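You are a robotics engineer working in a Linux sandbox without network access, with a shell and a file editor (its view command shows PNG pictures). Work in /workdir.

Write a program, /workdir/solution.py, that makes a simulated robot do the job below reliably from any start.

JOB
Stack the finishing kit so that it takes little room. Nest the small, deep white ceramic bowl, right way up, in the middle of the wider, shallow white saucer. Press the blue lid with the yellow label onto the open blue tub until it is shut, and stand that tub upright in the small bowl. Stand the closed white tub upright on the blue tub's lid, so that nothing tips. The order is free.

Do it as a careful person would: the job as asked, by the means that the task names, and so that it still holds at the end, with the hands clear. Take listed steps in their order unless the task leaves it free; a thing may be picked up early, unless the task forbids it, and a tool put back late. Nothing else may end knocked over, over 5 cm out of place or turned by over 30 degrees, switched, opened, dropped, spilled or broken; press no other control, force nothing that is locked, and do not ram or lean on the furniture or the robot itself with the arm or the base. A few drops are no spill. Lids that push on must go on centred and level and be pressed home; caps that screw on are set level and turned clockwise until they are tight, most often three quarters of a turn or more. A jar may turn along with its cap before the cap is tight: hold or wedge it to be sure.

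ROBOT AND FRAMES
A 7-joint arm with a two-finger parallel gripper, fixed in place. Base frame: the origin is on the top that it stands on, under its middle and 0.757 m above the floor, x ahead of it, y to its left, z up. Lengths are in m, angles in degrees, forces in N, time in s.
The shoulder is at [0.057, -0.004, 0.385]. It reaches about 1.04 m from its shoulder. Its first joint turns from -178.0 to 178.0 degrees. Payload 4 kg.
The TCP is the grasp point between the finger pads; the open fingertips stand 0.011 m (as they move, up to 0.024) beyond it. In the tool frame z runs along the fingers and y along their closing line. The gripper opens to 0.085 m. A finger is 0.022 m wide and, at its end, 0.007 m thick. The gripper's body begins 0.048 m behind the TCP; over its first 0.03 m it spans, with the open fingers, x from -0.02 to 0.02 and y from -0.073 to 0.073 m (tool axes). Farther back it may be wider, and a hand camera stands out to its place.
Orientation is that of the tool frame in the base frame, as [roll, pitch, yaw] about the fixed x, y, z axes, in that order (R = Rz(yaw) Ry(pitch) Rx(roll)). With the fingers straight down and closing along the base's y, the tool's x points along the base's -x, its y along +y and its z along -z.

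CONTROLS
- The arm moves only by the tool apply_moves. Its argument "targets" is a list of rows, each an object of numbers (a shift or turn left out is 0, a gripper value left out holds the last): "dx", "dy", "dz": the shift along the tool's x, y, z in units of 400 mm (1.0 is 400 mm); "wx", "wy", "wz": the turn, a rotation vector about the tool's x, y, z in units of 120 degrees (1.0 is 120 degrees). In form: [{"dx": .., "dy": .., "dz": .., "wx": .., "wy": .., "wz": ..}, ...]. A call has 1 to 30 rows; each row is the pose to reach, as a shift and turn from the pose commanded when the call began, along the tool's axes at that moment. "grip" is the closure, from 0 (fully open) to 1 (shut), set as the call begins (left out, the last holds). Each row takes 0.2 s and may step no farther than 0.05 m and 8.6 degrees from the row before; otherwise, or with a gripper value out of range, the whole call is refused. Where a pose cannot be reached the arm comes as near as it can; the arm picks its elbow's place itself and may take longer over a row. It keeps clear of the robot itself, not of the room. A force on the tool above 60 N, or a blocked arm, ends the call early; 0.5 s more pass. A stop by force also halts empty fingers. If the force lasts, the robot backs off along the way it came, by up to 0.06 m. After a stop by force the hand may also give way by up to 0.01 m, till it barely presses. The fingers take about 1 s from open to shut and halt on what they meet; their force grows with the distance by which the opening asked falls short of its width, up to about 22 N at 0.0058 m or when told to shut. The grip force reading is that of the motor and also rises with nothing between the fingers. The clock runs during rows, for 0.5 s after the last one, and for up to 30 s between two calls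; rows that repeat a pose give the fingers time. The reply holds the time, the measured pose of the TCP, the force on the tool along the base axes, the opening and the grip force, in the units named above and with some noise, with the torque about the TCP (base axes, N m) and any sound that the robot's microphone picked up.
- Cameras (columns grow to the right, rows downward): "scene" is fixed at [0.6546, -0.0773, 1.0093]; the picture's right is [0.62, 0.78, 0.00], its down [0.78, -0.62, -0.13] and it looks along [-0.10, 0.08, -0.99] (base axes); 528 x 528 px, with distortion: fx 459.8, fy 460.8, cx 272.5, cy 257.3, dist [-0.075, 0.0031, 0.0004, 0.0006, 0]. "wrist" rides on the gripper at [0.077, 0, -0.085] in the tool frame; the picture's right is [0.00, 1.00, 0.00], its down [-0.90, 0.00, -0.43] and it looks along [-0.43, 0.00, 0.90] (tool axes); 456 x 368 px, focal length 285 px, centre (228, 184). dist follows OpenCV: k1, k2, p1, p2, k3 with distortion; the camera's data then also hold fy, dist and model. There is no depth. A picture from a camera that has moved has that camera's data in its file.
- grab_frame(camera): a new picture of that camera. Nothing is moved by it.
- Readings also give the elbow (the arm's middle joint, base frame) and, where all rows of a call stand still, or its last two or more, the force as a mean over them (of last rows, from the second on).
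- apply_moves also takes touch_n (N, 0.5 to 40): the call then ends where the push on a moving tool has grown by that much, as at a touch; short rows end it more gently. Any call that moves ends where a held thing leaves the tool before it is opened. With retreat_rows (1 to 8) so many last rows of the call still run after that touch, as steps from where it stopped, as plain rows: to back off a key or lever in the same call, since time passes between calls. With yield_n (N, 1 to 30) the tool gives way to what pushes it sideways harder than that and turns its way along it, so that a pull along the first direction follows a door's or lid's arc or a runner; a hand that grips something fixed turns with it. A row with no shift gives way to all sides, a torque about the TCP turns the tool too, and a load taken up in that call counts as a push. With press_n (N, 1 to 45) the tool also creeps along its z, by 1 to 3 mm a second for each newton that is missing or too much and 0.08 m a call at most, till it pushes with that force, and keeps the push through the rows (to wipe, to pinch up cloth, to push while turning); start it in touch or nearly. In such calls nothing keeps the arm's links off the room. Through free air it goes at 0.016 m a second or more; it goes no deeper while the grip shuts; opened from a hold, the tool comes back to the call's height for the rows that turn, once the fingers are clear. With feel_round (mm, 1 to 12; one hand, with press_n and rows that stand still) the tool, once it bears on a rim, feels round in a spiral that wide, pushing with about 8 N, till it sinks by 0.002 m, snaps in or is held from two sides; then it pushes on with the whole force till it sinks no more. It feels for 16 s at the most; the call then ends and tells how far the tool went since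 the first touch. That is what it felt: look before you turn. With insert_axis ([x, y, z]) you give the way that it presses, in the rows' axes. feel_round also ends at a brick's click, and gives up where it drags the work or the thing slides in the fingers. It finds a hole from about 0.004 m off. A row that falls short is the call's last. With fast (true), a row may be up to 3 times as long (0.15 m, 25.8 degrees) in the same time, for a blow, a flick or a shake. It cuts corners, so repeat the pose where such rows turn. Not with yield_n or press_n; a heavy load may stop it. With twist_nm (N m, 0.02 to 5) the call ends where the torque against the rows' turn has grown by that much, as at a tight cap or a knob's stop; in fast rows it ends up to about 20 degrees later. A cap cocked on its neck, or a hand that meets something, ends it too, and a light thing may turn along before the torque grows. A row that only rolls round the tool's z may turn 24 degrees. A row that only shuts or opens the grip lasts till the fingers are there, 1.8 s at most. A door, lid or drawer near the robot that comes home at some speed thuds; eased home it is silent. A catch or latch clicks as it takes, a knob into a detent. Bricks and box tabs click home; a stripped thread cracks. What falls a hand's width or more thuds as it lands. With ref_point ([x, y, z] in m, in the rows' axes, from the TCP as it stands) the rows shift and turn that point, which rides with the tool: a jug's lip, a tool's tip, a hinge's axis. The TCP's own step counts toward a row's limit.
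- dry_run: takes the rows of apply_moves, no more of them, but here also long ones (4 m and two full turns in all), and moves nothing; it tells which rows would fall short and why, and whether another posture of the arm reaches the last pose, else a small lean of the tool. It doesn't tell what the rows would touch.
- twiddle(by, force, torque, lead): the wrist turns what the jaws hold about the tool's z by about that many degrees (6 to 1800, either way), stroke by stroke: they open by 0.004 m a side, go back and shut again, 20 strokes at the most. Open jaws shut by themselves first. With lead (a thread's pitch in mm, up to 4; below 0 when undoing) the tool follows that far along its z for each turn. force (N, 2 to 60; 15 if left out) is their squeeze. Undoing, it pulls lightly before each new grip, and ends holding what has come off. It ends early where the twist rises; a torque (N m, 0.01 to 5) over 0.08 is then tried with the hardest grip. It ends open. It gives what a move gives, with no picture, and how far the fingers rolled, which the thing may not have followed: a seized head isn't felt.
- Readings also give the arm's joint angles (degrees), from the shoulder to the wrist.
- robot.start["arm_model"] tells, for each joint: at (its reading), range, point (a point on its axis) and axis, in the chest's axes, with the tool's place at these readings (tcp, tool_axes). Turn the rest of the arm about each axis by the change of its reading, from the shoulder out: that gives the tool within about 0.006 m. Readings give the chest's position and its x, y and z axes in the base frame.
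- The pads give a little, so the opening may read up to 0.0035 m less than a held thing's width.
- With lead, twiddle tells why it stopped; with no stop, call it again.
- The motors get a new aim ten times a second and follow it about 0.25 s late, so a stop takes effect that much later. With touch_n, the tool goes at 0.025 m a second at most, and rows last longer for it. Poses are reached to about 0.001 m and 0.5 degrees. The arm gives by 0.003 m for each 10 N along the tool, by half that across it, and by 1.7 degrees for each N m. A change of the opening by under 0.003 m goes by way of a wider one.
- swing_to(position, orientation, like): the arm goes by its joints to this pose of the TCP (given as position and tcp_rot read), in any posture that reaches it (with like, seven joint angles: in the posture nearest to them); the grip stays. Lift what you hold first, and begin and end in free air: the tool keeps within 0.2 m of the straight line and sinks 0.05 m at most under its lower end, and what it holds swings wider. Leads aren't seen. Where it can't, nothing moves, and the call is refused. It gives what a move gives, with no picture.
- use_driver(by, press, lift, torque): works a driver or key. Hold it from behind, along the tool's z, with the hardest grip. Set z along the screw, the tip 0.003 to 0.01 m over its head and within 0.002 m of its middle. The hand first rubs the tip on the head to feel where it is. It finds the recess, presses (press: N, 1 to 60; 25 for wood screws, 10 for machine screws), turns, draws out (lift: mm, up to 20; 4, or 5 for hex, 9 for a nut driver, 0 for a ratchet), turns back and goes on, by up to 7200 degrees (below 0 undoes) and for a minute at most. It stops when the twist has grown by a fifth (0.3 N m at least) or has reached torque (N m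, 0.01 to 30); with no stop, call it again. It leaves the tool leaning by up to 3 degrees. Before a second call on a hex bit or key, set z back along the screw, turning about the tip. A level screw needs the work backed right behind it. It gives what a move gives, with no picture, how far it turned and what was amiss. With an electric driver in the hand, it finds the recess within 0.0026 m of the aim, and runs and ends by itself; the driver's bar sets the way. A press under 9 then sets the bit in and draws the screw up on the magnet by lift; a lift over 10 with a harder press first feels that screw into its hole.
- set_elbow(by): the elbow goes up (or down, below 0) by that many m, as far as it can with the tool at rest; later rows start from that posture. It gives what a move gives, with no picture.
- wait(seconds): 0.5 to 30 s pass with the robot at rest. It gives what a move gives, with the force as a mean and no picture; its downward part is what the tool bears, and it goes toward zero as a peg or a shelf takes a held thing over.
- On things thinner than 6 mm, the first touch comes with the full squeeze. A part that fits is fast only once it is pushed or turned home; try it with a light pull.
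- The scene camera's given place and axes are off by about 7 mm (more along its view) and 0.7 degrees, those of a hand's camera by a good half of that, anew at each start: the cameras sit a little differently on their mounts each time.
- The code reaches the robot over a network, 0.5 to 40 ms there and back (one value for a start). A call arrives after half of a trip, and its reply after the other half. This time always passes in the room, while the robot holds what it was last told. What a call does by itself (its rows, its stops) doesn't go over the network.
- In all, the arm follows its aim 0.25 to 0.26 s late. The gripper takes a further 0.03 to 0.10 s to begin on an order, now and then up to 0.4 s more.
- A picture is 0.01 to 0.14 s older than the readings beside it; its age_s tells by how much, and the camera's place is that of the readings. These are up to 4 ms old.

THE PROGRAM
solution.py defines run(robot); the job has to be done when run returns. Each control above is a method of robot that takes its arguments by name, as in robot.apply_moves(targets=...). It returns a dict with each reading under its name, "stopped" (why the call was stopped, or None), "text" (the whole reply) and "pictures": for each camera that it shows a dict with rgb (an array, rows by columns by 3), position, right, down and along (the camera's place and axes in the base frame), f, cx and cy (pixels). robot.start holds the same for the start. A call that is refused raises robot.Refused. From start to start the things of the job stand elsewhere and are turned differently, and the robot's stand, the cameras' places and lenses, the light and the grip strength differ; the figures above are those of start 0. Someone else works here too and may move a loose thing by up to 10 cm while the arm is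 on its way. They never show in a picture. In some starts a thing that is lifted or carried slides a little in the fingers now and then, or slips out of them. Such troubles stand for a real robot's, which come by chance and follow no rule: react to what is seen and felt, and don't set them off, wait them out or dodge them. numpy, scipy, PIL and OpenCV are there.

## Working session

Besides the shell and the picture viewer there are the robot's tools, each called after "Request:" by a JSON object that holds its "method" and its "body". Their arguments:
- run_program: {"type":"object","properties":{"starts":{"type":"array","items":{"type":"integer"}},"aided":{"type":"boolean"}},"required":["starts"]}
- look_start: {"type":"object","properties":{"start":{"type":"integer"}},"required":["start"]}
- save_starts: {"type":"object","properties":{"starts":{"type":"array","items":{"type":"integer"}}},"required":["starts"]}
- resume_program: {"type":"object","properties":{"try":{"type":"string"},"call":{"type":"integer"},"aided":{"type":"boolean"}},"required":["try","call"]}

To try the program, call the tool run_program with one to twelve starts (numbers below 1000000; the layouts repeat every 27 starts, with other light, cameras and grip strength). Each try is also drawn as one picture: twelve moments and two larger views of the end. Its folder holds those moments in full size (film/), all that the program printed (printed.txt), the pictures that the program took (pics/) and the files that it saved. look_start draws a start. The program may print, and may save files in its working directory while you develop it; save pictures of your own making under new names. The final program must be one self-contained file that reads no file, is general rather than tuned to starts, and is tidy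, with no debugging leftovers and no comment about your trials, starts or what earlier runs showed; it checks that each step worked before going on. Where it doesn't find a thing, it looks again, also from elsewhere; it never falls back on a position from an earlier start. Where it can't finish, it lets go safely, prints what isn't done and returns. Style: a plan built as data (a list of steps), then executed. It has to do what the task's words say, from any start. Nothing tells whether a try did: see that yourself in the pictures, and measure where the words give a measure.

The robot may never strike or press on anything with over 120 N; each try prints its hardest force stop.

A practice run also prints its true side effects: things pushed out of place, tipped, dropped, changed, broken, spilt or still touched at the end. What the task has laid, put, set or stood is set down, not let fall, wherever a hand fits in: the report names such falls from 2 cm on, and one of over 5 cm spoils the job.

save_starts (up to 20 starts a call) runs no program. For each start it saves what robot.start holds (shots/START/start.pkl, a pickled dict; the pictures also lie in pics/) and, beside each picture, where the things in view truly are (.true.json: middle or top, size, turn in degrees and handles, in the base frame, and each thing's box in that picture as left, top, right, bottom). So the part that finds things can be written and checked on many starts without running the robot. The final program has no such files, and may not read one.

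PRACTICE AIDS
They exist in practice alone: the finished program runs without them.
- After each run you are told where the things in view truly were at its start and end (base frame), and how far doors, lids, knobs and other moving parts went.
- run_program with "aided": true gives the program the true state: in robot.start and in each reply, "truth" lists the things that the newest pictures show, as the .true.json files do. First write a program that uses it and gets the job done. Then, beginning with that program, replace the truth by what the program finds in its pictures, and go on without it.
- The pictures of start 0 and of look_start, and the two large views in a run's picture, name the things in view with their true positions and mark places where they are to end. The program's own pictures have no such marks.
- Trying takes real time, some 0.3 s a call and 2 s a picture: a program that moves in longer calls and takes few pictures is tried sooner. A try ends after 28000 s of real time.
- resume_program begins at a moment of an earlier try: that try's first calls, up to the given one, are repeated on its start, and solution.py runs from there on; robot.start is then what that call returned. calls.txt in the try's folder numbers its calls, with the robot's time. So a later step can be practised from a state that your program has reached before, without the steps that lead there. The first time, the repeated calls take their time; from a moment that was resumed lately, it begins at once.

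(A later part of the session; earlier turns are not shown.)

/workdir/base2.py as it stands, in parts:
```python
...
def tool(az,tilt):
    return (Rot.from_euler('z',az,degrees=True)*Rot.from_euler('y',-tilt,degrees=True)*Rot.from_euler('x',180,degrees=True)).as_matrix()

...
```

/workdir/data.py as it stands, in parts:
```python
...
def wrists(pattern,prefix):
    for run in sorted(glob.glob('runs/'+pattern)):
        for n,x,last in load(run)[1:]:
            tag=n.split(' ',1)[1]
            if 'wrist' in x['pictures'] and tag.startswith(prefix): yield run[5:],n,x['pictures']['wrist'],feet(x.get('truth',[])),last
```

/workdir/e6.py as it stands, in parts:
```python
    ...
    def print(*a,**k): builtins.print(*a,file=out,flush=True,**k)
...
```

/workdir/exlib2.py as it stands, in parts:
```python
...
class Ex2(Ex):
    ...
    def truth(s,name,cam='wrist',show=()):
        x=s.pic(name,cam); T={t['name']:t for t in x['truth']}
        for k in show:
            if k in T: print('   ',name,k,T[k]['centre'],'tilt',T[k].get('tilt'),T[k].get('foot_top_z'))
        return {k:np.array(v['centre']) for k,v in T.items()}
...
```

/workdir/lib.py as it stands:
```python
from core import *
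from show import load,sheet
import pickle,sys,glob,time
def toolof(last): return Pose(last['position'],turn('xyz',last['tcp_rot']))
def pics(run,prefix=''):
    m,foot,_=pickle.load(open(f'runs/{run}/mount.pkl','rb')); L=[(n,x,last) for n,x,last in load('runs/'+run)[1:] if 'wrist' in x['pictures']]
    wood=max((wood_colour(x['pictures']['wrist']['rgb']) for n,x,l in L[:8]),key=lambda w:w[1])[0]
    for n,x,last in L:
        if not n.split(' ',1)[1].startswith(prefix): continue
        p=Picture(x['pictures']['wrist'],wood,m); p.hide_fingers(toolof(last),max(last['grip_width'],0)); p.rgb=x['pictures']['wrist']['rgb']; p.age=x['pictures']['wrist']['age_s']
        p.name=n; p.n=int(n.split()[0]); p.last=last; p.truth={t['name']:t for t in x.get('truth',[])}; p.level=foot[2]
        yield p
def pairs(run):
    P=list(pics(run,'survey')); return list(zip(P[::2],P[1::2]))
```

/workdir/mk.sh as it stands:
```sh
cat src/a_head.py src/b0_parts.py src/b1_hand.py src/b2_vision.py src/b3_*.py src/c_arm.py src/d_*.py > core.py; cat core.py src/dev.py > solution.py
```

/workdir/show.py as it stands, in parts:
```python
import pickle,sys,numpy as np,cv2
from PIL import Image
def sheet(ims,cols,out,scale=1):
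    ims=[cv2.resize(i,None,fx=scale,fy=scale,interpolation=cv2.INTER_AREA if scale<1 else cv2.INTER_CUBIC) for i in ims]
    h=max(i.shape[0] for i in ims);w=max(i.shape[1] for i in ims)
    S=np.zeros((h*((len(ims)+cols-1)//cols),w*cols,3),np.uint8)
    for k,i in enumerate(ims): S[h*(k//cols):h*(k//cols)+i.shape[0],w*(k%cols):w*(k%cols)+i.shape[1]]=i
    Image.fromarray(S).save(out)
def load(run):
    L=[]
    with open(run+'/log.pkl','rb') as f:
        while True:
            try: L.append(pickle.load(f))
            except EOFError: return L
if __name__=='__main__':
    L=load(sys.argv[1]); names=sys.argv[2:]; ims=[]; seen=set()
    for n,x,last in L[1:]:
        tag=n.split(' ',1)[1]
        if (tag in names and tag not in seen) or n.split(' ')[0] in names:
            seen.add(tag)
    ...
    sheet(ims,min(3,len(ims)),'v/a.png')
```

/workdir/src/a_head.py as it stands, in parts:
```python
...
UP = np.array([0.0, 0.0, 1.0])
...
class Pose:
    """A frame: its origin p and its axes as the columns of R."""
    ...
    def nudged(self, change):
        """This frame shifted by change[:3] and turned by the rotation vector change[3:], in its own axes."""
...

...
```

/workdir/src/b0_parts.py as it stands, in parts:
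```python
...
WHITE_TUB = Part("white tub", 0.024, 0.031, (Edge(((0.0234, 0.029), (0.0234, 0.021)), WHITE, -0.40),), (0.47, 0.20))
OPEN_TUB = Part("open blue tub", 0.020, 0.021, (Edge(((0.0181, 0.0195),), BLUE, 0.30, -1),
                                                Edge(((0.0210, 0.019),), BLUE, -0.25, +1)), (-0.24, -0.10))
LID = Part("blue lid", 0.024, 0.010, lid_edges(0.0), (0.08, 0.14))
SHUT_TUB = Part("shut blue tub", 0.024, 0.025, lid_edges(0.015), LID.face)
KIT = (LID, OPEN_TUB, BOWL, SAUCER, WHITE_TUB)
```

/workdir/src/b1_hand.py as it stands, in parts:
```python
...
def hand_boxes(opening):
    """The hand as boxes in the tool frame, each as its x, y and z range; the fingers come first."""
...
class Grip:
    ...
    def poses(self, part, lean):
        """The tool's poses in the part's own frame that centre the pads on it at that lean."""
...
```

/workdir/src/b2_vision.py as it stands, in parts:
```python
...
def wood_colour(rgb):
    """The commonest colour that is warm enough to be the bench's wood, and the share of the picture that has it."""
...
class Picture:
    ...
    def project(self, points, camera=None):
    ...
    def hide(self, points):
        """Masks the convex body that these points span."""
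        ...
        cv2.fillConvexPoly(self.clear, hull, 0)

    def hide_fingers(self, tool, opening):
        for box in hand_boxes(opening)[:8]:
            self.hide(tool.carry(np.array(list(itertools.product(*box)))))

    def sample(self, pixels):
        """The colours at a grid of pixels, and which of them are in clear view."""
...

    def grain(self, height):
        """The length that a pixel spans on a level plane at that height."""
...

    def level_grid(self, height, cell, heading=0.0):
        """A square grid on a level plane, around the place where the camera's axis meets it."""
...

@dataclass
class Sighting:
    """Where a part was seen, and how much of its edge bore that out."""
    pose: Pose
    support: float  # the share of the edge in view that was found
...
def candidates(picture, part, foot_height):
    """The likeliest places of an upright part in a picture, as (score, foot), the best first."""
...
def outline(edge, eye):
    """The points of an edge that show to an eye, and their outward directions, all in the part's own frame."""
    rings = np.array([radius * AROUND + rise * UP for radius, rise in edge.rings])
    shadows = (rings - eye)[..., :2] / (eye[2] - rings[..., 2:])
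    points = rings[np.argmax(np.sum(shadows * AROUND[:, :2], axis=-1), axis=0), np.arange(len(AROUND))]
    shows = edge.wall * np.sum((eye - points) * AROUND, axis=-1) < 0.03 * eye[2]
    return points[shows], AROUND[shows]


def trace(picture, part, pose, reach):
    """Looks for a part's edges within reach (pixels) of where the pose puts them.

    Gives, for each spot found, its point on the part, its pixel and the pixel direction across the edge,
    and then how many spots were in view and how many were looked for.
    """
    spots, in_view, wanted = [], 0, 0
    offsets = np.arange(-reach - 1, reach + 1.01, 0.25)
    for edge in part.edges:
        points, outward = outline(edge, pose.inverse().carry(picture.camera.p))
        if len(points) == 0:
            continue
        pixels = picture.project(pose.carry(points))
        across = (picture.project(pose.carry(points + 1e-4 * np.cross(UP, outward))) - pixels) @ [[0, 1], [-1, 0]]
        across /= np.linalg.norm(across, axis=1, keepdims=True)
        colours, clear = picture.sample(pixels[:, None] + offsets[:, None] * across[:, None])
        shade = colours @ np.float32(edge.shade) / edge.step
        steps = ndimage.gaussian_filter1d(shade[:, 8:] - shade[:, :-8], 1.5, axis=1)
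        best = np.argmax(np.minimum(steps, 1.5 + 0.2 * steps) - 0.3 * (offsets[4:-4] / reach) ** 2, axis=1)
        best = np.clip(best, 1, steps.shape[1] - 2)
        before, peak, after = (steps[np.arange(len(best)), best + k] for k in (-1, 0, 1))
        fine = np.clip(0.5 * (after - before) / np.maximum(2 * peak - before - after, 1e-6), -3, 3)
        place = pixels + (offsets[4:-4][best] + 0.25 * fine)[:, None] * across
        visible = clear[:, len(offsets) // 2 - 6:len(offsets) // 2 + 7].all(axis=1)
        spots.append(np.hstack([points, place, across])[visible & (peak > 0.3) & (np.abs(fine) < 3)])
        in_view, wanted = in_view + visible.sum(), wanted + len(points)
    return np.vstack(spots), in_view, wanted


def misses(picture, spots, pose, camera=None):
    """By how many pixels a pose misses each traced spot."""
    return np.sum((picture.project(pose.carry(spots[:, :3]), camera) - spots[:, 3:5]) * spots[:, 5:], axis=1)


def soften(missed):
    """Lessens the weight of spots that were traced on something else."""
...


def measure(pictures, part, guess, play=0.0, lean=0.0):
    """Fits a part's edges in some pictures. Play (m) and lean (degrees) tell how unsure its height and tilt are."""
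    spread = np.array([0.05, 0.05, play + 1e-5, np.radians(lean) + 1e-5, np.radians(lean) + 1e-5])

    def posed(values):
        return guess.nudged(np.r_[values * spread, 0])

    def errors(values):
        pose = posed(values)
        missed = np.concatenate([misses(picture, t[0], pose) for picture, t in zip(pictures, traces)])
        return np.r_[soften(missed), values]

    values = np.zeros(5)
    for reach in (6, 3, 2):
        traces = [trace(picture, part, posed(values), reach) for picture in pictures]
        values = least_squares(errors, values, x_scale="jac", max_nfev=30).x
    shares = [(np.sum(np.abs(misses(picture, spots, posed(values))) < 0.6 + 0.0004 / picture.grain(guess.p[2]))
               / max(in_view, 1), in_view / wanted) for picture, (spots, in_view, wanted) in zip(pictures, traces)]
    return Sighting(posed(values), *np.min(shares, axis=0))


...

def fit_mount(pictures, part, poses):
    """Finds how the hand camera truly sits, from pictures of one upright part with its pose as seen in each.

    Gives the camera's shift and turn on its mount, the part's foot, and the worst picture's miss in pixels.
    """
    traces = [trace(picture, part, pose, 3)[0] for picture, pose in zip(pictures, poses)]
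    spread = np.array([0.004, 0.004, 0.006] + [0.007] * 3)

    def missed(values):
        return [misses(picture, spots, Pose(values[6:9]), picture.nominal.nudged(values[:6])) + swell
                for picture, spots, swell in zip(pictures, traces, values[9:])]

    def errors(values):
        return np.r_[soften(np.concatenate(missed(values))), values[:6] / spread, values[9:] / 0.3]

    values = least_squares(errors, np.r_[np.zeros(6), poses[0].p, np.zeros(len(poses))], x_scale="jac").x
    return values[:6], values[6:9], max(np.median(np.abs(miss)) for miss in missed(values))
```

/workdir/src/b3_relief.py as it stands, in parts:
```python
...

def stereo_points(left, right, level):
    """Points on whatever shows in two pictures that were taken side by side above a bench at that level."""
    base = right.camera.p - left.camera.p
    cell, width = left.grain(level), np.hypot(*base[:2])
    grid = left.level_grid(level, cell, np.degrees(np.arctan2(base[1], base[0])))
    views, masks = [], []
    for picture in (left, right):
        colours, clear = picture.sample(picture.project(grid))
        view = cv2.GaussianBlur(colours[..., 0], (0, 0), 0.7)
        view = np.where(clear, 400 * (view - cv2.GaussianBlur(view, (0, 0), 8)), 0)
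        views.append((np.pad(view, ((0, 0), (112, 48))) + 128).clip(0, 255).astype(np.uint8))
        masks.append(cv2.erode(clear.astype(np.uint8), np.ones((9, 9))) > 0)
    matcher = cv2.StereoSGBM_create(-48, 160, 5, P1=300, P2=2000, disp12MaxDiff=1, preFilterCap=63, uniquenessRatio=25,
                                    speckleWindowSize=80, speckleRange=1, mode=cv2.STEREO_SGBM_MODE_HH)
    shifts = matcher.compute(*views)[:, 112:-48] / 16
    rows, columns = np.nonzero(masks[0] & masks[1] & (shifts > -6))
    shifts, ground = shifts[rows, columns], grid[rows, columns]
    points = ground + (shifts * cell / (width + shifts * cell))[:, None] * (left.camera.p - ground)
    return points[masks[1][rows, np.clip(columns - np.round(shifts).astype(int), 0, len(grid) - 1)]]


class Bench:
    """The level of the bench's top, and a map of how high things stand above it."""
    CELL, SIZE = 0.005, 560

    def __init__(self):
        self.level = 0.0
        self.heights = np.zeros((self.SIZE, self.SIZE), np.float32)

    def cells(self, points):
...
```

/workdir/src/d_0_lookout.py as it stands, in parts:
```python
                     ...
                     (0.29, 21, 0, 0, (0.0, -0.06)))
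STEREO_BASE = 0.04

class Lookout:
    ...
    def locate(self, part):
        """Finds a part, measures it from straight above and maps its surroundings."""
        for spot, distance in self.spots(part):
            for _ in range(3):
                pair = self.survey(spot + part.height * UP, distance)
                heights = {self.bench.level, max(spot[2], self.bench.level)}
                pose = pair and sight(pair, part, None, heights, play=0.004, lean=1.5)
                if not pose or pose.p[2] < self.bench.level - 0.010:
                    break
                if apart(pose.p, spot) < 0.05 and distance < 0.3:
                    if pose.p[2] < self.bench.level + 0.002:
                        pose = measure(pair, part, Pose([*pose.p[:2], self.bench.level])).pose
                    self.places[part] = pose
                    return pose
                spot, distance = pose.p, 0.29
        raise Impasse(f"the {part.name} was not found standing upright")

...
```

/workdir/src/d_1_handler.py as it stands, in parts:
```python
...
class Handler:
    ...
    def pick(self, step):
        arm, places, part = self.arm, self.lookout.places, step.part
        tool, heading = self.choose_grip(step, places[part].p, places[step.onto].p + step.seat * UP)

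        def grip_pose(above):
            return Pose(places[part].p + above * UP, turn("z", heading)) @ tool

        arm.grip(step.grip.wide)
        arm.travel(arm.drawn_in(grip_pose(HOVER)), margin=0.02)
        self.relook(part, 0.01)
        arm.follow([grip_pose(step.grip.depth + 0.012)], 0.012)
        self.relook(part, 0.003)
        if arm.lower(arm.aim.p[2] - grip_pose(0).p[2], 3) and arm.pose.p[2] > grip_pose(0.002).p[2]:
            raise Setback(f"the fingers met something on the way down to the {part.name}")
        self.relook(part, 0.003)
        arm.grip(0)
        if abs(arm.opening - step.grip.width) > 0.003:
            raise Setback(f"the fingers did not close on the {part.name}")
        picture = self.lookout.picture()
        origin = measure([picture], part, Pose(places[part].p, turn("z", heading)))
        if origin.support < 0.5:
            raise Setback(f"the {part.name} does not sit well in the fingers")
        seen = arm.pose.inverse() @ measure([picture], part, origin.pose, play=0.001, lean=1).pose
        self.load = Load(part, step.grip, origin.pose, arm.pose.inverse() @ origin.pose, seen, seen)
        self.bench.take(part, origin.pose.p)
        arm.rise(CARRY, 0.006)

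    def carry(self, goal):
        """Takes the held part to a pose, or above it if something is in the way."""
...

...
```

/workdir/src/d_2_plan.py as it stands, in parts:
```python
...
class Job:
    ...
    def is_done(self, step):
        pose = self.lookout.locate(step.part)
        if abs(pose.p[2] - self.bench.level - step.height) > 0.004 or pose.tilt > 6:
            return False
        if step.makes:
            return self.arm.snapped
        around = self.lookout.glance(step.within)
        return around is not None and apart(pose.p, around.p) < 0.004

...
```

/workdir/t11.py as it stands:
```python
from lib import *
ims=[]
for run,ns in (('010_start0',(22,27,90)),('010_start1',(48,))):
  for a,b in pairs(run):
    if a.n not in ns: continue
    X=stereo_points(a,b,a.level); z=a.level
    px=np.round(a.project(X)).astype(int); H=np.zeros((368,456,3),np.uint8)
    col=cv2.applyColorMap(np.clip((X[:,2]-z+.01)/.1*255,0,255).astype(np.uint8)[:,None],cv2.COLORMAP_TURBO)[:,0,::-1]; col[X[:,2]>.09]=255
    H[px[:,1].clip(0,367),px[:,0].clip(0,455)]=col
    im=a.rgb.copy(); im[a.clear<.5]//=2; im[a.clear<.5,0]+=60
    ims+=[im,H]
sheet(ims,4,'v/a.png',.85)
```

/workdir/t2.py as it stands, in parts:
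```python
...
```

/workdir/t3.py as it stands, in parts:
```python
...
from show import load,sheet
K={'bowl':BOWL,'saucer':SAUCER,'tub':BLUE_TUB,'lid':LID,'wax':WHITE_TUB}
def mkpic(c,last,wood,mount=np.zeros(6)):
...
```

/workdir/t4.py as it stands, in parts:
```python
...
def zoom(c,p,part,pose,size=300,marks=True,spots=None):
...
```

View /workdir/v/a.png

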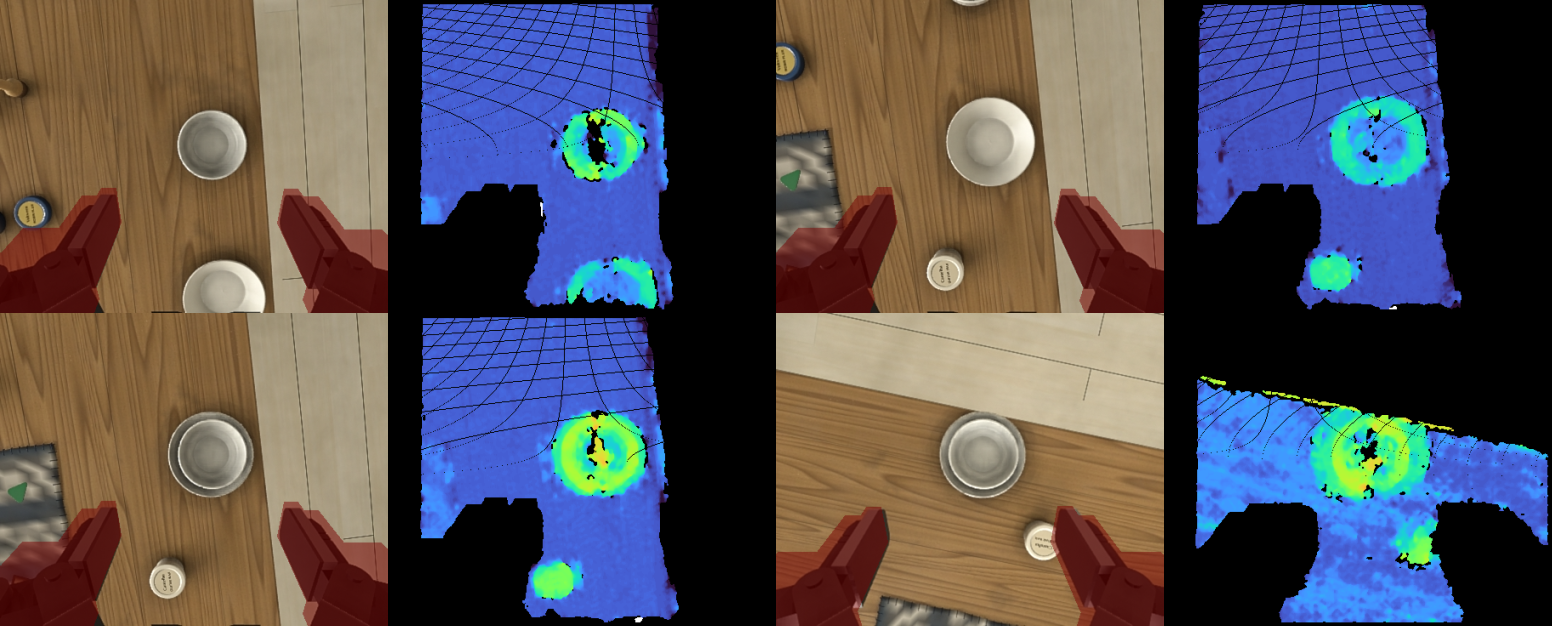

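```bash
cd /workdir; python3 - <<'EOF'
s=open('src/b3_relief.py').read()
a=s.index('def stereo_points'); b=s.index('class Bench')
s=s[:a]+'''def line_up(left, right, mask):
    """The right view, shifted up or down by the bit of a pixel that lets the bench's grain meet in both."""
    slopes = np.column_stack([cv2.Sobel(left, cv2.CV_32F, *order, scale=0.125)[mask] for order in ((1, 0), (0, 1))])
    shift = np.zeros(2)

    def shifted(x, y):
        return cv2.warpAffine(right, np.float32([[1, 0, x], [0, 1, y]]), right.shape[::-1], flags=cv2.INTER_CUBIC)

    for _ in range(4):
        change = (shifted(*shift) - left)[mask]
        weighted = slopes.T / (1 + (change / 8) ** 2) / (1 + np.sum(slopes ** 2, axis=1) / 200)
        shift += np.linalg.solve(weighted @ slopes + np.eye(2), weighted @ change)
    return shifted(0, np.clip(shift[1], -1, 1))


def stereo_points(left, right, level):
    """Points on whatever shows in two pictures that were taken side by side above a bench at that level."""
    base = right.camera.p - left.camera.p
    cell, width = left.grain(level), np.hypot(*base[:2])
    grid = left.level_grid(level, cell, np.degrees(np.arctan2(base[1], base[0])))
    views, masks = [], []
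    for picture in (left, right):
        colours, clear = picture.sample(picture.project(grid))
        view = cv2.GaussianBlur(colours[..., 0], (0, 0), 0.7)
        views.append(400 * (view - cv2.GaussianBlur(view, (0, 0), 8)) * clear)
        masks.append(cv2.erode(clear.astype(np.uint8), np.ones((9, 9))) > 0)
    views[1] = line_up(*views, masks[0] & masks[1])
    matcher = cv2.StereoSGBM_create(-48, 160, 5, P1=300, P2=2000, disp12MaxDiff=1, preFilterCap=63, uniquenessRatio=25,
                                    mode=cv2.STEREO_SGBM_MODE_HH)
    padded = [(np.pad(view, ((0, 0), (112, 48))) + 128).clip(0, 255).astype(np.uint8) for view in views]
    sixteenths = matcher.compute(*padded)[:, 112:-48]
    rows, columns = np.indices(sixteenths.shape)
    twice = masks[0] & masks[1] & masks[1][rows, np.clip(columns - sixteenths // 16, 0, len(grid) - 1)]
    shifts = cv2.filterSpeckles(np.where(twice, sixteenths, -800), -800, 110, 16)[0] / 16 * cell
    ground, shifts = grid[shifts > -6 * cell], shifts[shifts > -6 * cell]
    return ground + (shifts / (width + shifts))[:, None] * (left.camera.p - ground)


'''+s[b:]
open('src/b3_relief.py','w').write(s)
s=open('src/b2_vision.py').read()
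a=s.index('def measure('); b=s.index('def fit_mount')
s=s[:a]+'''def measure(pictures, part, guess, play=0.0, lean=0.0, blur=0.3):
    """Fits a part's edges in some pictures.

    Play (m) and lean (degrees) tell how unsure its height and tilt are, blur (pixels) how far its edges may seem to swell.
    """
    spread = np.array([0.05, 0.05, play + 1e-5, np.radians(lean) + 1e-5, np.radians(lean) + 1e-5])

    def posed(values):
        return guess.nudged(np.r_[values[:5] * spread, 0])

    def missed(values):
        pose, swell = posed(values), 3 * blur * np.tanh(values[5] / 3)
        return [misses(picture, spots, pose) + swell for picture, (spots, _, _) in zip(pictures, traces)]

    values = np.zeros(6)
    for reach in (6, 3, 2):
        traces = [trace(picture, part, posed(values), reach) for picture in pictures]
        values = least_squares(lambda v: np.r_[soften(np.concatenate(missed(v))), v], values, x_scale="jac", max_nfev=30).x
    shares = [(np.sum(np.abs(miss) < 0.6 + 0.0004 / picture.grain(guess.p[2])) / max(in_view, 1), in_view / wanted)
              for picture, miss, (_, in_view, wanted) in zip(pictures, missed(values), traces)]
    return Sighting(posed(values), *np.min(shares, axis=0))


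def sight(pictures, part, guess, foot_heights, **unsure):
    """The best-supported pose of a part in some pictures, at the guess or anywhere else, or None if there is none."""
    starts = [guess] if guess else []
    for height in foot_heights:
        axes = guess.R if guess else np.eye(3)
        starts += [Pose(foot, axes) for score, foot in candidates(pictures[0], part, height)[:2] if score > 0.35]
    sightings = [measure(pictures, part, start, **unsure) for start in starts]
    sound = [s for s in sightings if s.support > 0.5 and s.in_view > 0.35]
    return max(sound, key=lambda s: s.support + 0.2 * s.in_view).pose if sound else None


'''+s[b:]
s=s.replace('''        for box in hand_boxes(opening)[:8]:
            self.hide(tool.carry(np.array(list(itertools.product(*box)))))
''','''        for box in hand_boxes(opening)[:8]:
            self.hide(tool.carry(np.array(list(itertools.product(*box)))))
        self.clear[-14:] = 0  # the palm
''')
open('src/b2_vision.py','w').write(s)
s=open('src/d_1_handler.py').read()
s=s.replace("play=0.001, lean=1)","**IN_HAND)")
s=s.replace('''

@dataclass
class Load:''','''IN_HAND = dict(play=0.001, lean=1, blur=0)  # how freely a held part may seem to slide and tilt


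@dataclass
class Load:''')
open('src/d_1_handler.py','w').write(s)
EOF
sh mk.sh; python3 t11.py; cat > t12.py <<'EOF'
from lib import *
NAMES={'small bowl':('dip dish',.015),'saucer':('trinket dish',.012),'open blue tub':('flux tub',.0105),'blue lid':('flux tub lid',.005),'shut blue tub':('flux tub lid',.020),'white tub':('wax tub lid',.026)}
PARTS={p.name:p for p in KIT+(SHUT_TUB,)}
def truefoot(p,part): n,h=NAMES[part.name]; return np.array(p.truth[n]['centre'])-UP*h if n in p.truth else None
if __name__=='__main__':
 for run in sys.argv[1:]:
  for a,b in pairs(run)[:16]:
    part=PARTS[a.name.split(' ',2)[2]]; T=truefoot(b,part)
    X=stereo_points(a,b,a.level); z=X[:,2]-a.level; h,e=np.histogram(z,np.arange(-.0305,.03,.001))
    print(a.name,'mode %.0f'%(e[h.argmax()]*1000+.5),'tall',(z>.09).sum(),*[((measure([a,b],part,Pose(T),play=.004,lean=1.5,blur=bl).pose.p-T)*1000).round(1) for bl in (0,.3)])
EOF
python3 t12.py 010_start0 010_start1
```

```text
4 survey blue lid mode 0 tall 0 [-0.4  0.2  3.4] [-0.5  0.1  0.3]
22 survey small bowl mode 1 tall 0 [-0.9 -0.1  1.3] [-0.9 -0.1  1.4]
27 survey saucer mode -1 tall 0 [-0.9 -0.   0.7] [-0.9 -0.   0. ]
51 survey small bowl mode 0 tall 0 [-1.3  0.1 -0.7] [-1.3  0.1  0. ]
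55 survey blue lid mode 1 tall 0 [-0.8  0.2  3.6] [-0.8  0.1  0.6]
59 survey open blue tub mode -1 tall 0 [-0.8 -0.1  1.8] [-0.8 -0.1  1.4]
82 survey blue lid mode 1 tall 0 [-0.7  0.4  3.5] [-0.7  0.3  1.1]
86 survey shut blue tub mode 1 tall 0 [-0.7  0.5  3.2] [-0.6  0.5  0.2]
90 survey small bowl mode 1 tall 0 [-1.1  0.1 -0.4] [-1.1  0.1  0.8]
112 survey shut blue tub mode 1 tall 0 [-1.3  0.9  5. ] [-1.4  0.9  2.1]
126 survey shut blue tub mode 0 tall 0 [-1.1  0.8  4.5] [-1.1  0.7  1. ]
140 survey shut blue tub mode 0 tall 0 [-1.1  0.8  4.7] [-1.2  0.8  1.6]
156 survey shut blue tub mode 0 tall 0 [-1.   0.7  6.2] [-1.1  0.7  1.2]
170 survey shut blue tub mode 1 tall 0 [-1.   0.8  5.1] [-1.1  0.7  2.2]
184 survey shut blue tub mode 0 tall 0 [-1.2  0.6  4.2] [-1.3  0.6  0.3]
200 survey shut blue tub mode -1 tall 0 [-1.2  1.1  4.3] [-1.2  1.1  0.4]
4 survey blue lid mode 1 tall 0 [ 0.7 -0.1  3. ] [ 0.5 -0.2 -0.2]
22 survey small bowl mode 1 tall 0 [0.5 0.  1.6] [0.5 0.  0.6]
26 survey saucer mode 0 tall 0 [-0.  -0.3  0.2] [-0.  -0.3 -1.1]
48 survey small bowl mode 1 tall 0 [ 0.2 -0.9 -0. ] [ 0.2 -0.9  0.8]
52 survey blue lid mode 1 tall 0 [ 0.4 -0.3  2.6] [ 0.3 -0.4 -0.9]
56 survey open blue tub mode 1 tall 0 [ 0.3 -0.2  2.1] [ 0.3 -0.2  2.4]
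70 survey blue lid mode 0 tall 0 [ 0.5 -0.2  2.7] [ 0.5 -0.2 -1.1]
74 survey open blue tub mode 1 tall 0 [ 0.3 -0.3  1.7] [ 0.3 -0.3  1.8]
88 survey blue lid mode 1 tall 0 [ 0.6 -0.3  3.1] [ 0.5 -0.3  0.4]
92 survey open blue tub mode 0 tall 0 [ 0.3 -0.3  1.4] [ 0.3 -0.3  1. ]
124 survey blue lid mode 0 tall 0 [ 0.5 -0.5  2.8] [ 0.4 -0.6 -1.6]
128 survey shut blue tub mode 0 tall 0 [ 0.6 -0.7  3.4] [ 0.5 -0.7 -0.3]
132 survey small bowl mode 1 tall 0 [ 0.1 -0.8 -0. ] [ 0.1 -0.8  0.2]
153 survey shut blue tub mode 1 tall 0 [-0.2 -0.7  3.4] [-0.4 -0.6  0.6]
157 survey white tub mode 0 tall 0 [0.8 0.2 1.8] [ 0.7 -0.2 -0.4]
161 survey shut blue tub mode 1 tall 0 [-0.1 -0.9  3.5] [-0.3 -0.7  0.5]
```

```bash
cd /workdir; cat > t13.py <<'EOF'
from t12 import *
from t4 import zoom
import t3
ims=[]
for run in ('010_start0','010_start1'):
    p=list(pics(run,'peek open'))[0]; T=truefoot(p,OPEN_TUB); T[2]=p.level; s=measure([p],OPEN_TUB,Pose(T)); print(s.support,(s.pose.p-T)*1000)
    ims.append(zoom({'rgb':p.rgb},p,OPEN_TUB,s.pose,380))
M=pickle.load(open('v/mounts.pkl','rb'))
for i,run in ((2,'007_start3'),(4,'007_start15')):
    r,n,c,T,last=list(t3.wrists(run,'peek lid'))[-1]; p=t3.mkpic(c,last,wood_colour(c['rgb'])[0],M[i,:6]); p.focal*=1+M[i,6]; s=measure([p],OPEN_TUB,Pose(T['tub']-[0,0,.0005])); print(s.support,(s.pose.p-T['tub'])*1000)
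    ims.append(zoom(c,p,OPEN_TUB,s.pose,380))
sheet(ims,4,'v/a.png')
EOF
sed -i 's/BLUE_TUB/OPEN_TUB/g' t2.py t3.py; python3 t13.py
```

```text
0.9861111111111112 [-1.02535727e+00  1.59101633e-02 -2.48955156e-04]
0.6739130434782609 [ 7.80327155e-01 -4.00988329e-01 -1.50826984e-04]
0.8 [-0.36364182 -0.34268087 -0.50035515]
0.7272727272727273 [ 0.97576033  0.29988    -0.50012056]
```

View /workdir/v/a.png

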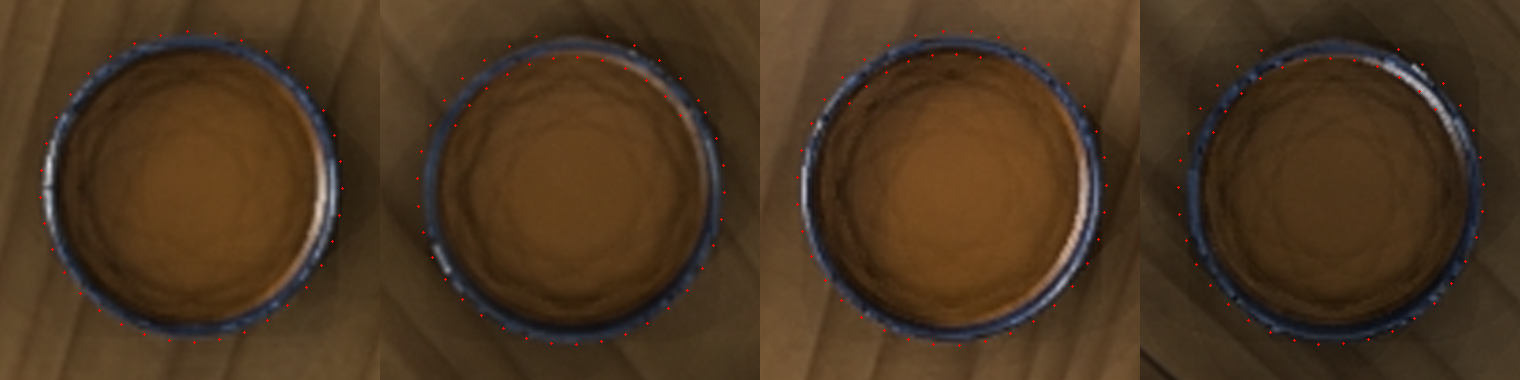

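```bash
cd /workdir; python3 - <<'EOF'
s=open('src/b2_vision.py').read()
s=s.replace("Gives, for each spot found, its point on the part, its pixel and the pixel direction across the edge,\n    and then","Gives, for each spot found, its point on the part, its pixel, the pixel direction across the edge and the edge's number,\n    and then")
s=s.replace("    for edge in part.edges:\n        points, outward","    for number, edge in enumerate(part.edges):\n        points, outward")
s=s.replace("spots.append(np.hstack([points, place, across])[visible & (peak > 0.3) & (np.abs(fine) < 3)])","found = visible & (peak > 0.3) & (np.abs(fine) < 3)\n        spots.append(np.column_stack([points, place, across, np.full(len(points), number)])[found])")
s=s.replace('''def misses(picture, spots, pose, camera=None):
    """By how many pixels a pose misses each traced spot."""
    return np.sum((picture.project(pose.carry(spots[:, :3]), camera) - spots[:, 3:5]) * spots[:, 5:], axis=1)
''','''def misses(picture, spots, pose, swells, camera=None):
    """By how many pixels a pose misses each traced spot, if blur shifts each edge by its swell."""
    offsets = picture.project(pose.carry(spots[:, :3]), camera) - spots[:, 3:5]
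    return np.sum(offsets * spots[:, 5:7], axis=1) + swells[spots[:, 7].astype(int)]
''')
s=s.replace('''        pose, swell = posed(values), 3 * blur * np.tanh(values[5] / 3)
        return [misses(picture, spots, pose) + swell for picture, (spots, _, _) in zip(pictures, traces)]

    values = np.zeros(6)''','''        pose, swells = posed(values), 4 * blur * np.tanh(values[5:] / 4)
        return [misses(picture, spots, pose, swells) for picture, (spots, _, _) in zip(pictures, traces)]

    values = np.zeros(5 + len(part.edges))''')
s=s.replace('''        return [misses(picture, spots, Pose(values[6:9]), picture.nominal.nudged(values[:6])) + swell
                for picture, spots, swell in zip(pictures, traces, values[9:])]''','''        return [misses(picture, spots, Pose(values[6:9]), swells, picture.nominal.nudged(values[:6]))
                for picture, spots, swells in zip(pictures, traces, values[9:].reshape(len(pictures), -1))]''')
s=s.replace("    values = least_squares(errors, np.r_[np.zeros(6), poses[0].p, np.zeros(len(poses))], x_scale=\"jac\").x","    start = np.r_[np.zeros(6), poses[0].p, np.zeros(len(pictures) * len(part.edges))]\n    values = least_squares(errors, start, x_scale=\"jac\").x")
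s=s.replace("< 0.03 * eye[2]","< 0.1 * eye[2]")
open('src/b2_vision.py','w').write(s)
s=open('src/b0_parts.py').read()
s=s.replace("((0.0181, 0.0195),)","((0.0182, 0.0205),)").replace("((0.0210, 0.019),)","((0.0203, 0.0205),)")
open('src/b0_parts.py','w').write(s)
s=open('src/d_0_lookout.py').read()
s=s.replace("self.bench.level + 0.002:","self.bench.level + 0.003:").replace("STEREO_BASE = 0.04","STEREO_BASE = 0.05")
open('src/d_0_lookout.py','w').write(s)
s=open('src/d_2_plan.py').read()
s=s.replace('''            return False
        if step.makes:''','''            return False
        self.lookout.places[step.part] = Pose([*pose.p[:2], self.bench.level + step.height])
        if step.makes:''')
open('src/d_2_plan.py','w').write(s)
EOF
sh mk.sh; python3 t13.py; python3 t12.py 010_start0 010_start1 | grep open; python3 t2.py
```

```text
1.0 [-8.13301626e-01  1.12308545e-01  1.63506303e-04]
0.9428571428571428 [ 8.87711178e-01 -4.36080860e-01  1.35778638e-04]
0.9716981132075472 [-0.18919906 -0.2178277  -0.49983045]
0.9339622641509434 [ 0.86414349 -0.09189836 -0.49998044]
59 survey open blue tub mode -1 tall 0 [-0.8 -0.1  4.9] [-0.8 -0.1  0.4]
56 survey open blue tub mode 1 tall 0 [ 0.3 -0.2  5. ] [ 0.2 -0.1  0.7]
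74 survey open blue tub mode 1 tall 0 [ 0.2 -0.4  4.5] [ 0.2 -0.3  0.3]
92 survey open blue tub mode 0 tall 0 [ 0.3 -0.2  4.4] [ 0.2 -0.3 -0.2]
wood 23 [ 4.3727384  -0.561955   -0.16989899] 0.12623393021120294
bowl true [0.92 0.98 1.  ] false [0.57 0.68 0.69] err 0.024
saucer true [0.82 0.98 1.  ] false [0.61 0.69 0.89] err 0.029
tub true [0.56 0.66 0.83] false [0.3  0.47 0.74] err 0.022
lid true [0.6  0.77 0.93] false [0.27 0.34 0.42] err 0.022
wax true [0.78 0.95 1.  ] false [0.62 0.69 0.73] err 0.025
116.93411350250244
```

Request:
{"method": "run_program", "body": {"starts": [18,2,12], "aided": true}}

```text
start 18: the program ran to its end; ended at 806 s after 383 calls; force stops 0; side effects: oil dish was dropped, not set down; picture: runs/011_start18/film.png
truly, at the start (base frame, m): dip dish middle [0.738, 0.722, 0.015], turned 2.0 degrees; trinket dish middle [0.518, 0.58, 0.012], turned -137.0 degrees; flux tub middle [0.401, 0.725, 0.011], turned 10.0 degrees; flux tub lid middle [0.389, 0.629, 0.005], turned 45.0 degrees; wax tub lid middle [0.304, 0.304, 0.026], turned 45.0 degrees; guitar pick middle [0.271, 0.537, 0.004], turned 85.0 degrees
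truly, at the end (base frame, m): dip dish middle [0.625, 0.664, 0.015], turned 4.0 degrees; trinket dish middle [0.518, 0.58, 0.012], turned -137.0 degrees; flux tub middle [0.401, 0.725, 0.011], turned 10.0 degrees; flux tub lid middle [0.389, 0.629, 0.005], turned 45.0 degrees; brown flux dauber middle [0.509, 0.742, 0.035], turned 45.0 degrees; wiring jig middle [0.453, 0.806, 0.018], turned 53.0 degrees; rosewood offcut middle [0.297, 0.749, 0.004], turned 41.0 degrees; guitar pick middle [0.271, 0.537, 0.004], turned 85.0 degrees
Trying again: the small bowl is no longer where it was.
Trying again: a move ended early (stopped in row 8: the held thing left the tool; the commanded pose is now the measured one).
Trying again: the small bowl is no longer where it was.
Trying again: a move ended early (stopped in row 9: the held thing left the tool; the commanded pose is now the measured one).
Trying again: the small bowl is no longer where it was.
Trying again: the saucer is no longer where it was.
Trying again: the small bowl is no longer where it was.
Trying again: the saucer is no longer where it was.
Trying again: the small bowl is no longer where it was.
Trying again: the saucer is no longer where it was.
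Trying again: the small bowl is no longer where it was.
Trying again: the small bowl is no longer where it was.
Trying again: the small bowl is no longer where it was.
Trying again: the small bowl is no longer where it was.
Trying again: the small bowl is no longer where it was.
Trying again: the small bowl is no longer where it was.
Trying again: the small bowl is no longer where it was.
Trying again: the saucer is no longer where it was.
Trying again: the small bowl is no longer where it was.
Trying again: a move ended early (stopped in row 13: the held thing left the tool; the commanded pose is now the measured one).
Not done: nest the small bowl in the saucer.
Not done: press the lid onto the blue tub.
Not done: stand the blue tub in the bowl.
Not done: stand the white tub on the blue tub.

start 2: the program ran to its end; ended at 421 s after 216 calls; force stops 0; side effects: none; picture: runs/011_start2/film.png
truly, at the start (base frame, m): dip dish middle [0.728, 0.599, 0.012], turned 117.0 degrees; trinket dish middle [0.781, 0.196, 0.009], turned -79.0 degrees; flux tub middle [0.615, 0.438, 0.008], turned 113.0 degrees; wax tub middle [0.8, 0.08, 0.011], turned 90.0 degrees; flux tub lid middle [0.63, 0.37, 0.002], turned 90.0 degrees; guitar jack plug middle [0.326, 0.205, 0.007], turned 90.0 degrees; amplifier power switch middle [0.151, 0.525, 0.2], turned to -18.0 degrees (shut -18.0, open 18.0); practice amplifier middle [0.12, 0.44, 0.093], turned 90.0 degrees; microfibre cloth middle [0.322, 0.407, 0.0]; guitar lead middle [0.129, 0.201, 0.041]; guitar bass-cut knob middle [0.241, 0.013, 0.068], turned to 0.0 degrees (shut 0.0, open 300.0); rosewood offcut middle [0.48, 0.39, 0.001], turned 86.0 degrees; guitar volume knob middle [0.28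, -0.023, 0.075], turned to 300.0 degrees (shut 0.0, open 300.0); white wax dauber middle [0.28, 0.545, 0.032], turned 90.0 degrees; grey oil dauber middle [0.34, 0.55, 0.032], turned 90.0 degrees; treble tailpiece stud middle [0.318, -0.045, 0.076], turned to -0.0 degrees (shut -720.0, open 720.0)
truly, at the end (base frame, m): dip dish middle [0.783, 0.197, 0.02], turned 92.0 degrees; trinket dish middle [0.781, 0.196, 0.009], turned -79.0 degrees; wax tub lid middle [0.784, 0.198, 0.064], turned 58.0 degrees; guitar pick middle [0.612, 0.222, 0.001], turned 130.0 degrees; rosewood offcut middle [0.48, 0.39, 0.001], turned 86.0 degrees
truly, parts that move: amplifier power switch turns from -18 (shut) to 18 (open) degrees: -18 at the start, -18 to -18 on the way, -18 at the end; guitar bass-cut knob turns from 0 (shut) to 300 (open) degrees: 0 at the start, 0 to 0 on the way, 0 at the end; guitar volume knob turns from 0 (shut) to 300 (open) degrees: 300 at the start, 300 to 300 on the way, 300 at the end; treble tailpiece stud turns from -720 (shut) to 720 (open) degrees: -0 at the start, -0 to -0 on the way, -0 at the end; tailpiece slides from -3 (shut) to 3 (open) mm: 0 at the start, 0 to 0 on the way, 0 at the end; bass tailpiece stud turns from -720 (shut) to 720 (open) degrees: -0 at the start, -0 to -0 on the way, -0 at the end
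Trying again: a move ended early (stopped in row 9: the held thing left the tool; the commanded pose is now the measured one).
Trying again: a move ended early (stopped in row 5: the held thing left the tool; the commanded pose is now the measured one).
Trying again: the white tub has shifted in the fingers.

start 12: the program ran to its end; ended at 298 s after 149 calls; force stops 0; side effects: none; picture: runs/011_start12/film.png
truly, at the start (base frame, m): dip dish middle [1.028, -0.021, 0.015], turned -164.0 degrees; trinket dish middle [0.593, 0.08, 0.012], turned -129.0 degrees; flux tub middle [0.79, 0.181, 0.011], turned -177.0 degrees; wax tub middle [0.43, 0.0, 0.014], turned 0.0 degrees; flux tub lid middle [0.72, 0.17, 0.005], turned 0.0 degrees; guitar pick middle [0.571, 0.188, 0.004], turned 40.0 degrees; bass tailpiece stud middle [0.298, 0.398, 0.079], turned to -0.0 degrees (shut -720.0, open 720.0); tailpiece middle [0.302, 0.44, 0.076], slid to 0.0 (shut -0.003, open 0.003); wax tub lid middle [0.43, 0.0, 0.026], turned 0.0 degrees; treble tailpiece stud middle [0.305, 0.482, 0.079], turned to -0.0 degrees (shut -720.0, open 720.0); guitar jack plug middle [0.555, 0.474, 0.01], turned 0.0 degrees; guitar volume knob middle [0.326, 0.52, 0.078], turned to 300.0 degrees (shut 0.0, open 300.0); rosewood offcut middle [0.74, 0.32, 0.004], turned -4.0 degrees; guitar bass-cut knob middle [0.363, 0.559, 0.071], turned to 0.0 degrees (shut 0.0, open 300.0); guitar strap middle [0.198, 0.309, 0.009]
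truly, at the end (base frame, m): dip dish middle [0.593, 0.088, 0.023], turned -174.0 degrees; trinket dish middle [0.594, 0.086, 0.012], turned -128.0 degrees; wax tub lid middle [0.595, 0.086, 0.067], turned 9.0 degrees; guitar pick middle [0.571, 0.188, 0.004], turned 40.0 degrees; rosewood offcut middle [0.74, 0.32, 0.004], turned -4.0 degrees; brown flux dauber middle [0.885, 0.165, 0.035], turned 0.0 degrees
truly, parts that move: bass tailpiece stud turns from -720 (shut) to 720 (open) degrees: -0 at the start, -0 to -0 on the way, -0 at the end; tailpiece slides from -3 (shut) to 3 (open) mm: 0 at the start, 0 to 0 on the way, 0 at the end; treble tailpiece stud turns from -720 (shut) to 720 (open) degrees: -0 at the start, -0 to -0 on the way, -0 at the end; guitar volume knob turns from 0 (shut) to 300 (open) degrees: 300 at the start, 300 to 300 on the way, 300 at the end; guitar bass-cut knob turns from 0 (shut) to 300 (open) degrees: 0 at the start, 0 to 0 on the way, 0 at the end
```

```bash
cd /workdir; cut -c1-165 runs/011_start18/out.txt | sed -n 9,52p; echo; grep -n -B4 -A3 "held thing left" runs/011_start18/trace.txt | grep -v "#" | cut -c1-150 | head -24
```

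```text
   # 20 MOUNT [0.3, -0.6, -5.0] [ 0.09  0.03 -0.06] foot [389.8, 628.5, -0.1] err [0.8, -0.5, -0.1] tt 0 miss 0.24
   # 24 locate small bowl [738.0, 720.8, -0.5] tilt 1.3 err [0.3, -1.1, -0.5] tt 0 [(1.0, 1.0), (1.0, 1.0)]
   # 24 DONE? nest the small bowl in the saucer False
   # 28 locate saucer [518.6, 578.6, 0.2] tilt 0.6 err [0.6, -1.3, 0.2] tt 0 [(1.0, 1.0), (1.0, 1.0), (0.41, 0.06), (1.0, 1.0), (0.41, 0.06)]
   # 28 GRIP small bowl lean 66 swing 10 [[0.71, 56.75], [0.0, 51.62]]
   # 31 relook small bowl NONE [(1.0, 1.0), (1.0, 0.32)]
   # 31 PRINT Trying again: the small bowl is no longer where it was.
   # 38 locate small bowl [737.9, 720.6, 1.0] tilt 1.5 err [0.2, -1.3, 1.0] tt 0 [(1.0, 1.0), (0.0, 0.22)]
   # 38 DONE? nest the small bowl in the saucer False
   # 42 locate saucer [518.7, 578.8, 0.3] tilt 0.2 err [0.7, -1.2, 0.3] tt 0 [(1.0, 1.0), (1.0, 1.0), (1.0, 1.0)]
   # 42 GRIP small bowl lean 63 swing 10 [[1.16, 56.74], [0.0, 51.61]]
   # 46 relook small bowl [738.3, 721.0, -0.1] tilt 0.0 err [0.3, -1.0, -0.1] tt 0 [(1.0, 1.0), (1.0, 0.4), (1.0, 0.4)]
   # 48 relook small bowl [737.9, 720.8, -0.1] tilt 0.0 err [-0.1, -1.2, -0.1] tt 0 [(1.0, 0.6), (1.0, 0.6)]
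   # 50 relook small bowl [738.2, 720.5, -0.1] tilt 0.0 err [0.2, -1.5, -0.1] tt 0 [(0.8, 0.69), (0.8, 0.69), (0.19, 1.0)]
   # 54 PRINT Trying again: a move ended early (stopped in row 8: the held thing left the tool; the commanded pose is now the measured one).
   # 61 locate small bowl [733.3, 720.5, 0.8] tilt 1.3 err [0.6, -1.3, 0.8] tt 0 [(0.8, 0.64), (0.85, 0.64), (1.0, 1.0), (0.0, 0.19)]
   # 61 DONE? nest the small bowl in the saucer False
   # 65 locate saucer [518.5, 578.9, 0.1] tilt 0.2 err [0.5, -1.2, 0.1] tt 0 [(1.0, 1.0), (1.0, 1.0), (1.0, 1.0)]
   # 65 GRIP small bowl lean 66 swing 10 [[0.22, 56.94], [0.0, 51.63]]
   # 68 relook small bowl NONE [(1.0, 1.0), (1.0, 0.31)]
   # 68 PRINT Trying again: the small bowl is no longer where it was.
   # 75 locate small bowl [733.1, 720.4, 1.8] tilt 1.3 err [0.4, -1.4, 1.8] tt 0 [(1.0, 1.0), (0.0, 0.18), (1.0, 1.0), (0.0, 0.18)]
   # 75 DONE? nest the small bowl in the saucer False
   # 79 locate saucer [518.6, 578.8, 0.8] tilt 0.2 err [0.5, -1.3, 0.8] tt 0 [(1.0, 1.0), (1.0, 1.0), (1.0, 1.0)]
   # 79 GRIP small bowl lean 60 swing 10 [[0.81, 56.95], [0.0, 51.62]]
   # 83 relook small bowl [733.9, 721.4, -0.1] tilt 0.0 err [0.9, -0.6, -0.1] tt 0 [(1.0, 1.0), (1.0, 0.42), (1.0, 0.42)]
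   # 85 relook small bowl [733.8, 721.0, -0.1] tilt 0.0 err [0.8, -1.0, -0.1] tt 0 [(0.98, 0.64), (0.98, 0.64)]
   # 87 relook small bowl [733.7, 720.7, -0.1] tilt 0.0 err [0.7, -1.3, -0.1] tt 0 [(1.0, 0.69), (1.0, 0.69), (0.24, 1.0)]
   # 91 PRINT Trying again: a move ended early (stopped in row 9: the held thing left the tool; the commanded pose is now the measured one).
   # 98 locate small bowl [723.6, 730.9, 0.5] tilt 1.2 err [-0.1, -1.0, 0.5] tt 0 [(0.83, 0.64), (0.87, 0.62), (1.0, 1.0), (0.12, 0.11)]
   # 98 DONE? nest the small bowl in the saucer False
   # 102 locate saucer [518.6, 579.0, 0.4] tilt 0.2 err [0.6, -1.0, 0.4] tt 0 [(1.0, 1.0), (1.0, 1.0), (1.0, 1.0)]
   # 102 GRIP small bowl lean 66 swing 10 [[0.36, 57.76], [0.0, 51.63]]
   # 105 relook small bowl NONE [(1.0, 1.0), (1.0, 0.35), (1.0, 0.35)]
   # 105 PRINT Trying again: the small bowl is no longer where it was.
   # 112 locate small bowl [724.0, 730.7, -0.4] tilt 1.1 err [0.2, -1.1, -0.4] tt 0 [(1.0, 1.0), (0.14, 0.29), (1.0, 1.0), (0.14, 0.29)]
   # 112 DONE? nest the small bowl in the saucer False
   # 116 locate saucer [518.6, 578.9, 0.3] tilt 0.1 err [0.6, -1.1, 0.3] tt 0 [(1.0, 1.0), (0.99, 1.0), (0.99, 1.0)]
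   # 116 GRIP small bowl lean 63 swing 10 [[1.41, 57.74], [0.0, 51.63]]
   # 120 relook small bowl [724.0, 731.0, -0.1] tilt 0.0 err [0.0, -1.0, -0.1] tt 0 [(0.99, 1.0), (1.0, 0.38), (1.0, 0.38)]
   # 122 relook small bowl [724.1, 730.7, -0.1] tilt 0.0 err [0.1, -1.3, -0.1] tt 0 [(1.0, 0.57), (1.0, 0.57)]
   # 124 relook small bowl [724.1, 730.7, -0.1] tilt 0.0 err [0.1, -1.3, -0.1] tt 0 [(0.86, 0.69), (0.84, 0.69)]
   # 130 peek small bowl [481.9, 542.8, 236.6] tilt 0.7 err [-4.2, -0.3, 3.6] tt 4 [(0.81, 0.65), (0.85, 0.65), (0.51, 0.54), (0.75, 0.56), (0.21, 1.0)]
   # 130 peek saucer NONE [(0.0, 0.0), (0.32, 0.9), (0.32, 1.0)]

73-51 apply t118.4 [0.697, 0.7354, 0.038] F [-1.0, -0.3, 0.1] w 0.0056 {'grip': 1.0} q [45, 100, -23, 17, 114, 3, -75] 
74-52 pic wrist pick small bowl
75-53 apply t120.7 [0.6983, 0.7349, 0.0495] F [0.4, -0.2, -1.3] w 0.0056  q [44, 98, -27, 19, 120, 4, -77] 
76:54 apply t122.8 [0.6965, 0.7355, 0.0939] F [0.2, 0.1, -1.2] w 0.0  q [42, 92, -29, 28, 122, 7, -76] ['stopped in row 8: the held thing left the too
78-55 apply t124.6 [0.698, 0.737, 0.1002] F [1.0, -0.5, -0.7] w 0.012 {'grip': 0.86} q [42, 92, -29, 27, 122, 7, -76] 
79-56 apply t127.7 [0.698, 0.7368, 0.1603] F [-0.1, -0.3, 0.2] w 0.012  q [42, 84, -25, 34, 109, 7, -70] 
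80-57 apply t130.3 [0.6587, 0.6699, 0.192] F [0.4, -0.4, 0.3] w 0.012  q [38, 77, -49, 31, 62, 43, -22] 
--
124-88 apply t188.4 [0.6943, 0.7362, 0.0381] F [-0.4, -0.3, 1.2] w 0.0044 {'grip': 1.0} q [45, 101, -39, 14, 79, 8, -24] 
125-89 pic wrist pick small bowl
126-90 apply t190.8 [0.6928, 0.7359, 0.0501] F [-1.4, 0.2, -1.0] w 0.0044  q [45, 98, -30, 19, 83, 7, -37] 
127:91 apply t193.2 [0.6938, 0.7368, 0.1177] F [0.1, 0.9, 0.7] w 0.0  q [43, 88, -27, 29, 89, 8, -47] ['stopped in row 9: the held thing left the tool
129-92 apply t194.9 [0.6926, 0.7362, 0.1157] F [0.1, -0.2, -0.5] w 0.0117 {'grip': 0.86} q [43, 88, -27, 29, 89, 9, -47] 
130-93 apply t198.1 [0.6923, 0.7363, 0.1756] F [0.8, -0.5, 0.0] w 0.0117  q [42, 83, -31, 33, 84, 12, -39] 
131-94 apply t200.5 [0.6537, 0.6703, 0.1911] F [0.2, 0.0, 0.9] w 0.0117  q [38, 77, -47, 33, 62, 43, -23] 
--
531-377 apply t792.9 [0.6904, 0.7355, 0.039] F [-1.0, 0.7, 1.9] w 0.0048 {'grip': 1.0} q [57, 100, 51, 23, 46, -11, -84] 
532-378 pic wrist pick small bowl
533-379 apply t795.2 [0.6911, 0.7355, 0.0491] F [0.1, -0.7, -0.8] w 0.0048  q [58, 98, 51, 25, 46, -12, -83] 
534-380 apply t798.4 [0.691, 0.7354, 0.1419] F [0.4, -0.2, -1.0] w 0.0043  q [61, 87, 50, 37, 56, -17, -89] 
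535:381 apply t801.5 [0.5279, 0.6189, 0.2652] F [-0.3, 0.0, 1.8] w 0.0  q [91, 67, 64, 97, 30, -37, -65] ['stopped in row 13: the held thing left the 
537-382 apply t803.3 [0.5279, 0.6185, 0.2632] F [0.2, -0.8, 0.1] w 0.0121 {'grip': 0.86} q [91, 67, 64, 97, 31, -36, -65] 
538-383 apply t806.4 [0.5292, 0.6189, 0.3231] F [-0.2, -0.3, 0.1] w 0.0121  q [91, 58, 63, 95, 40, -31, -67] 
```

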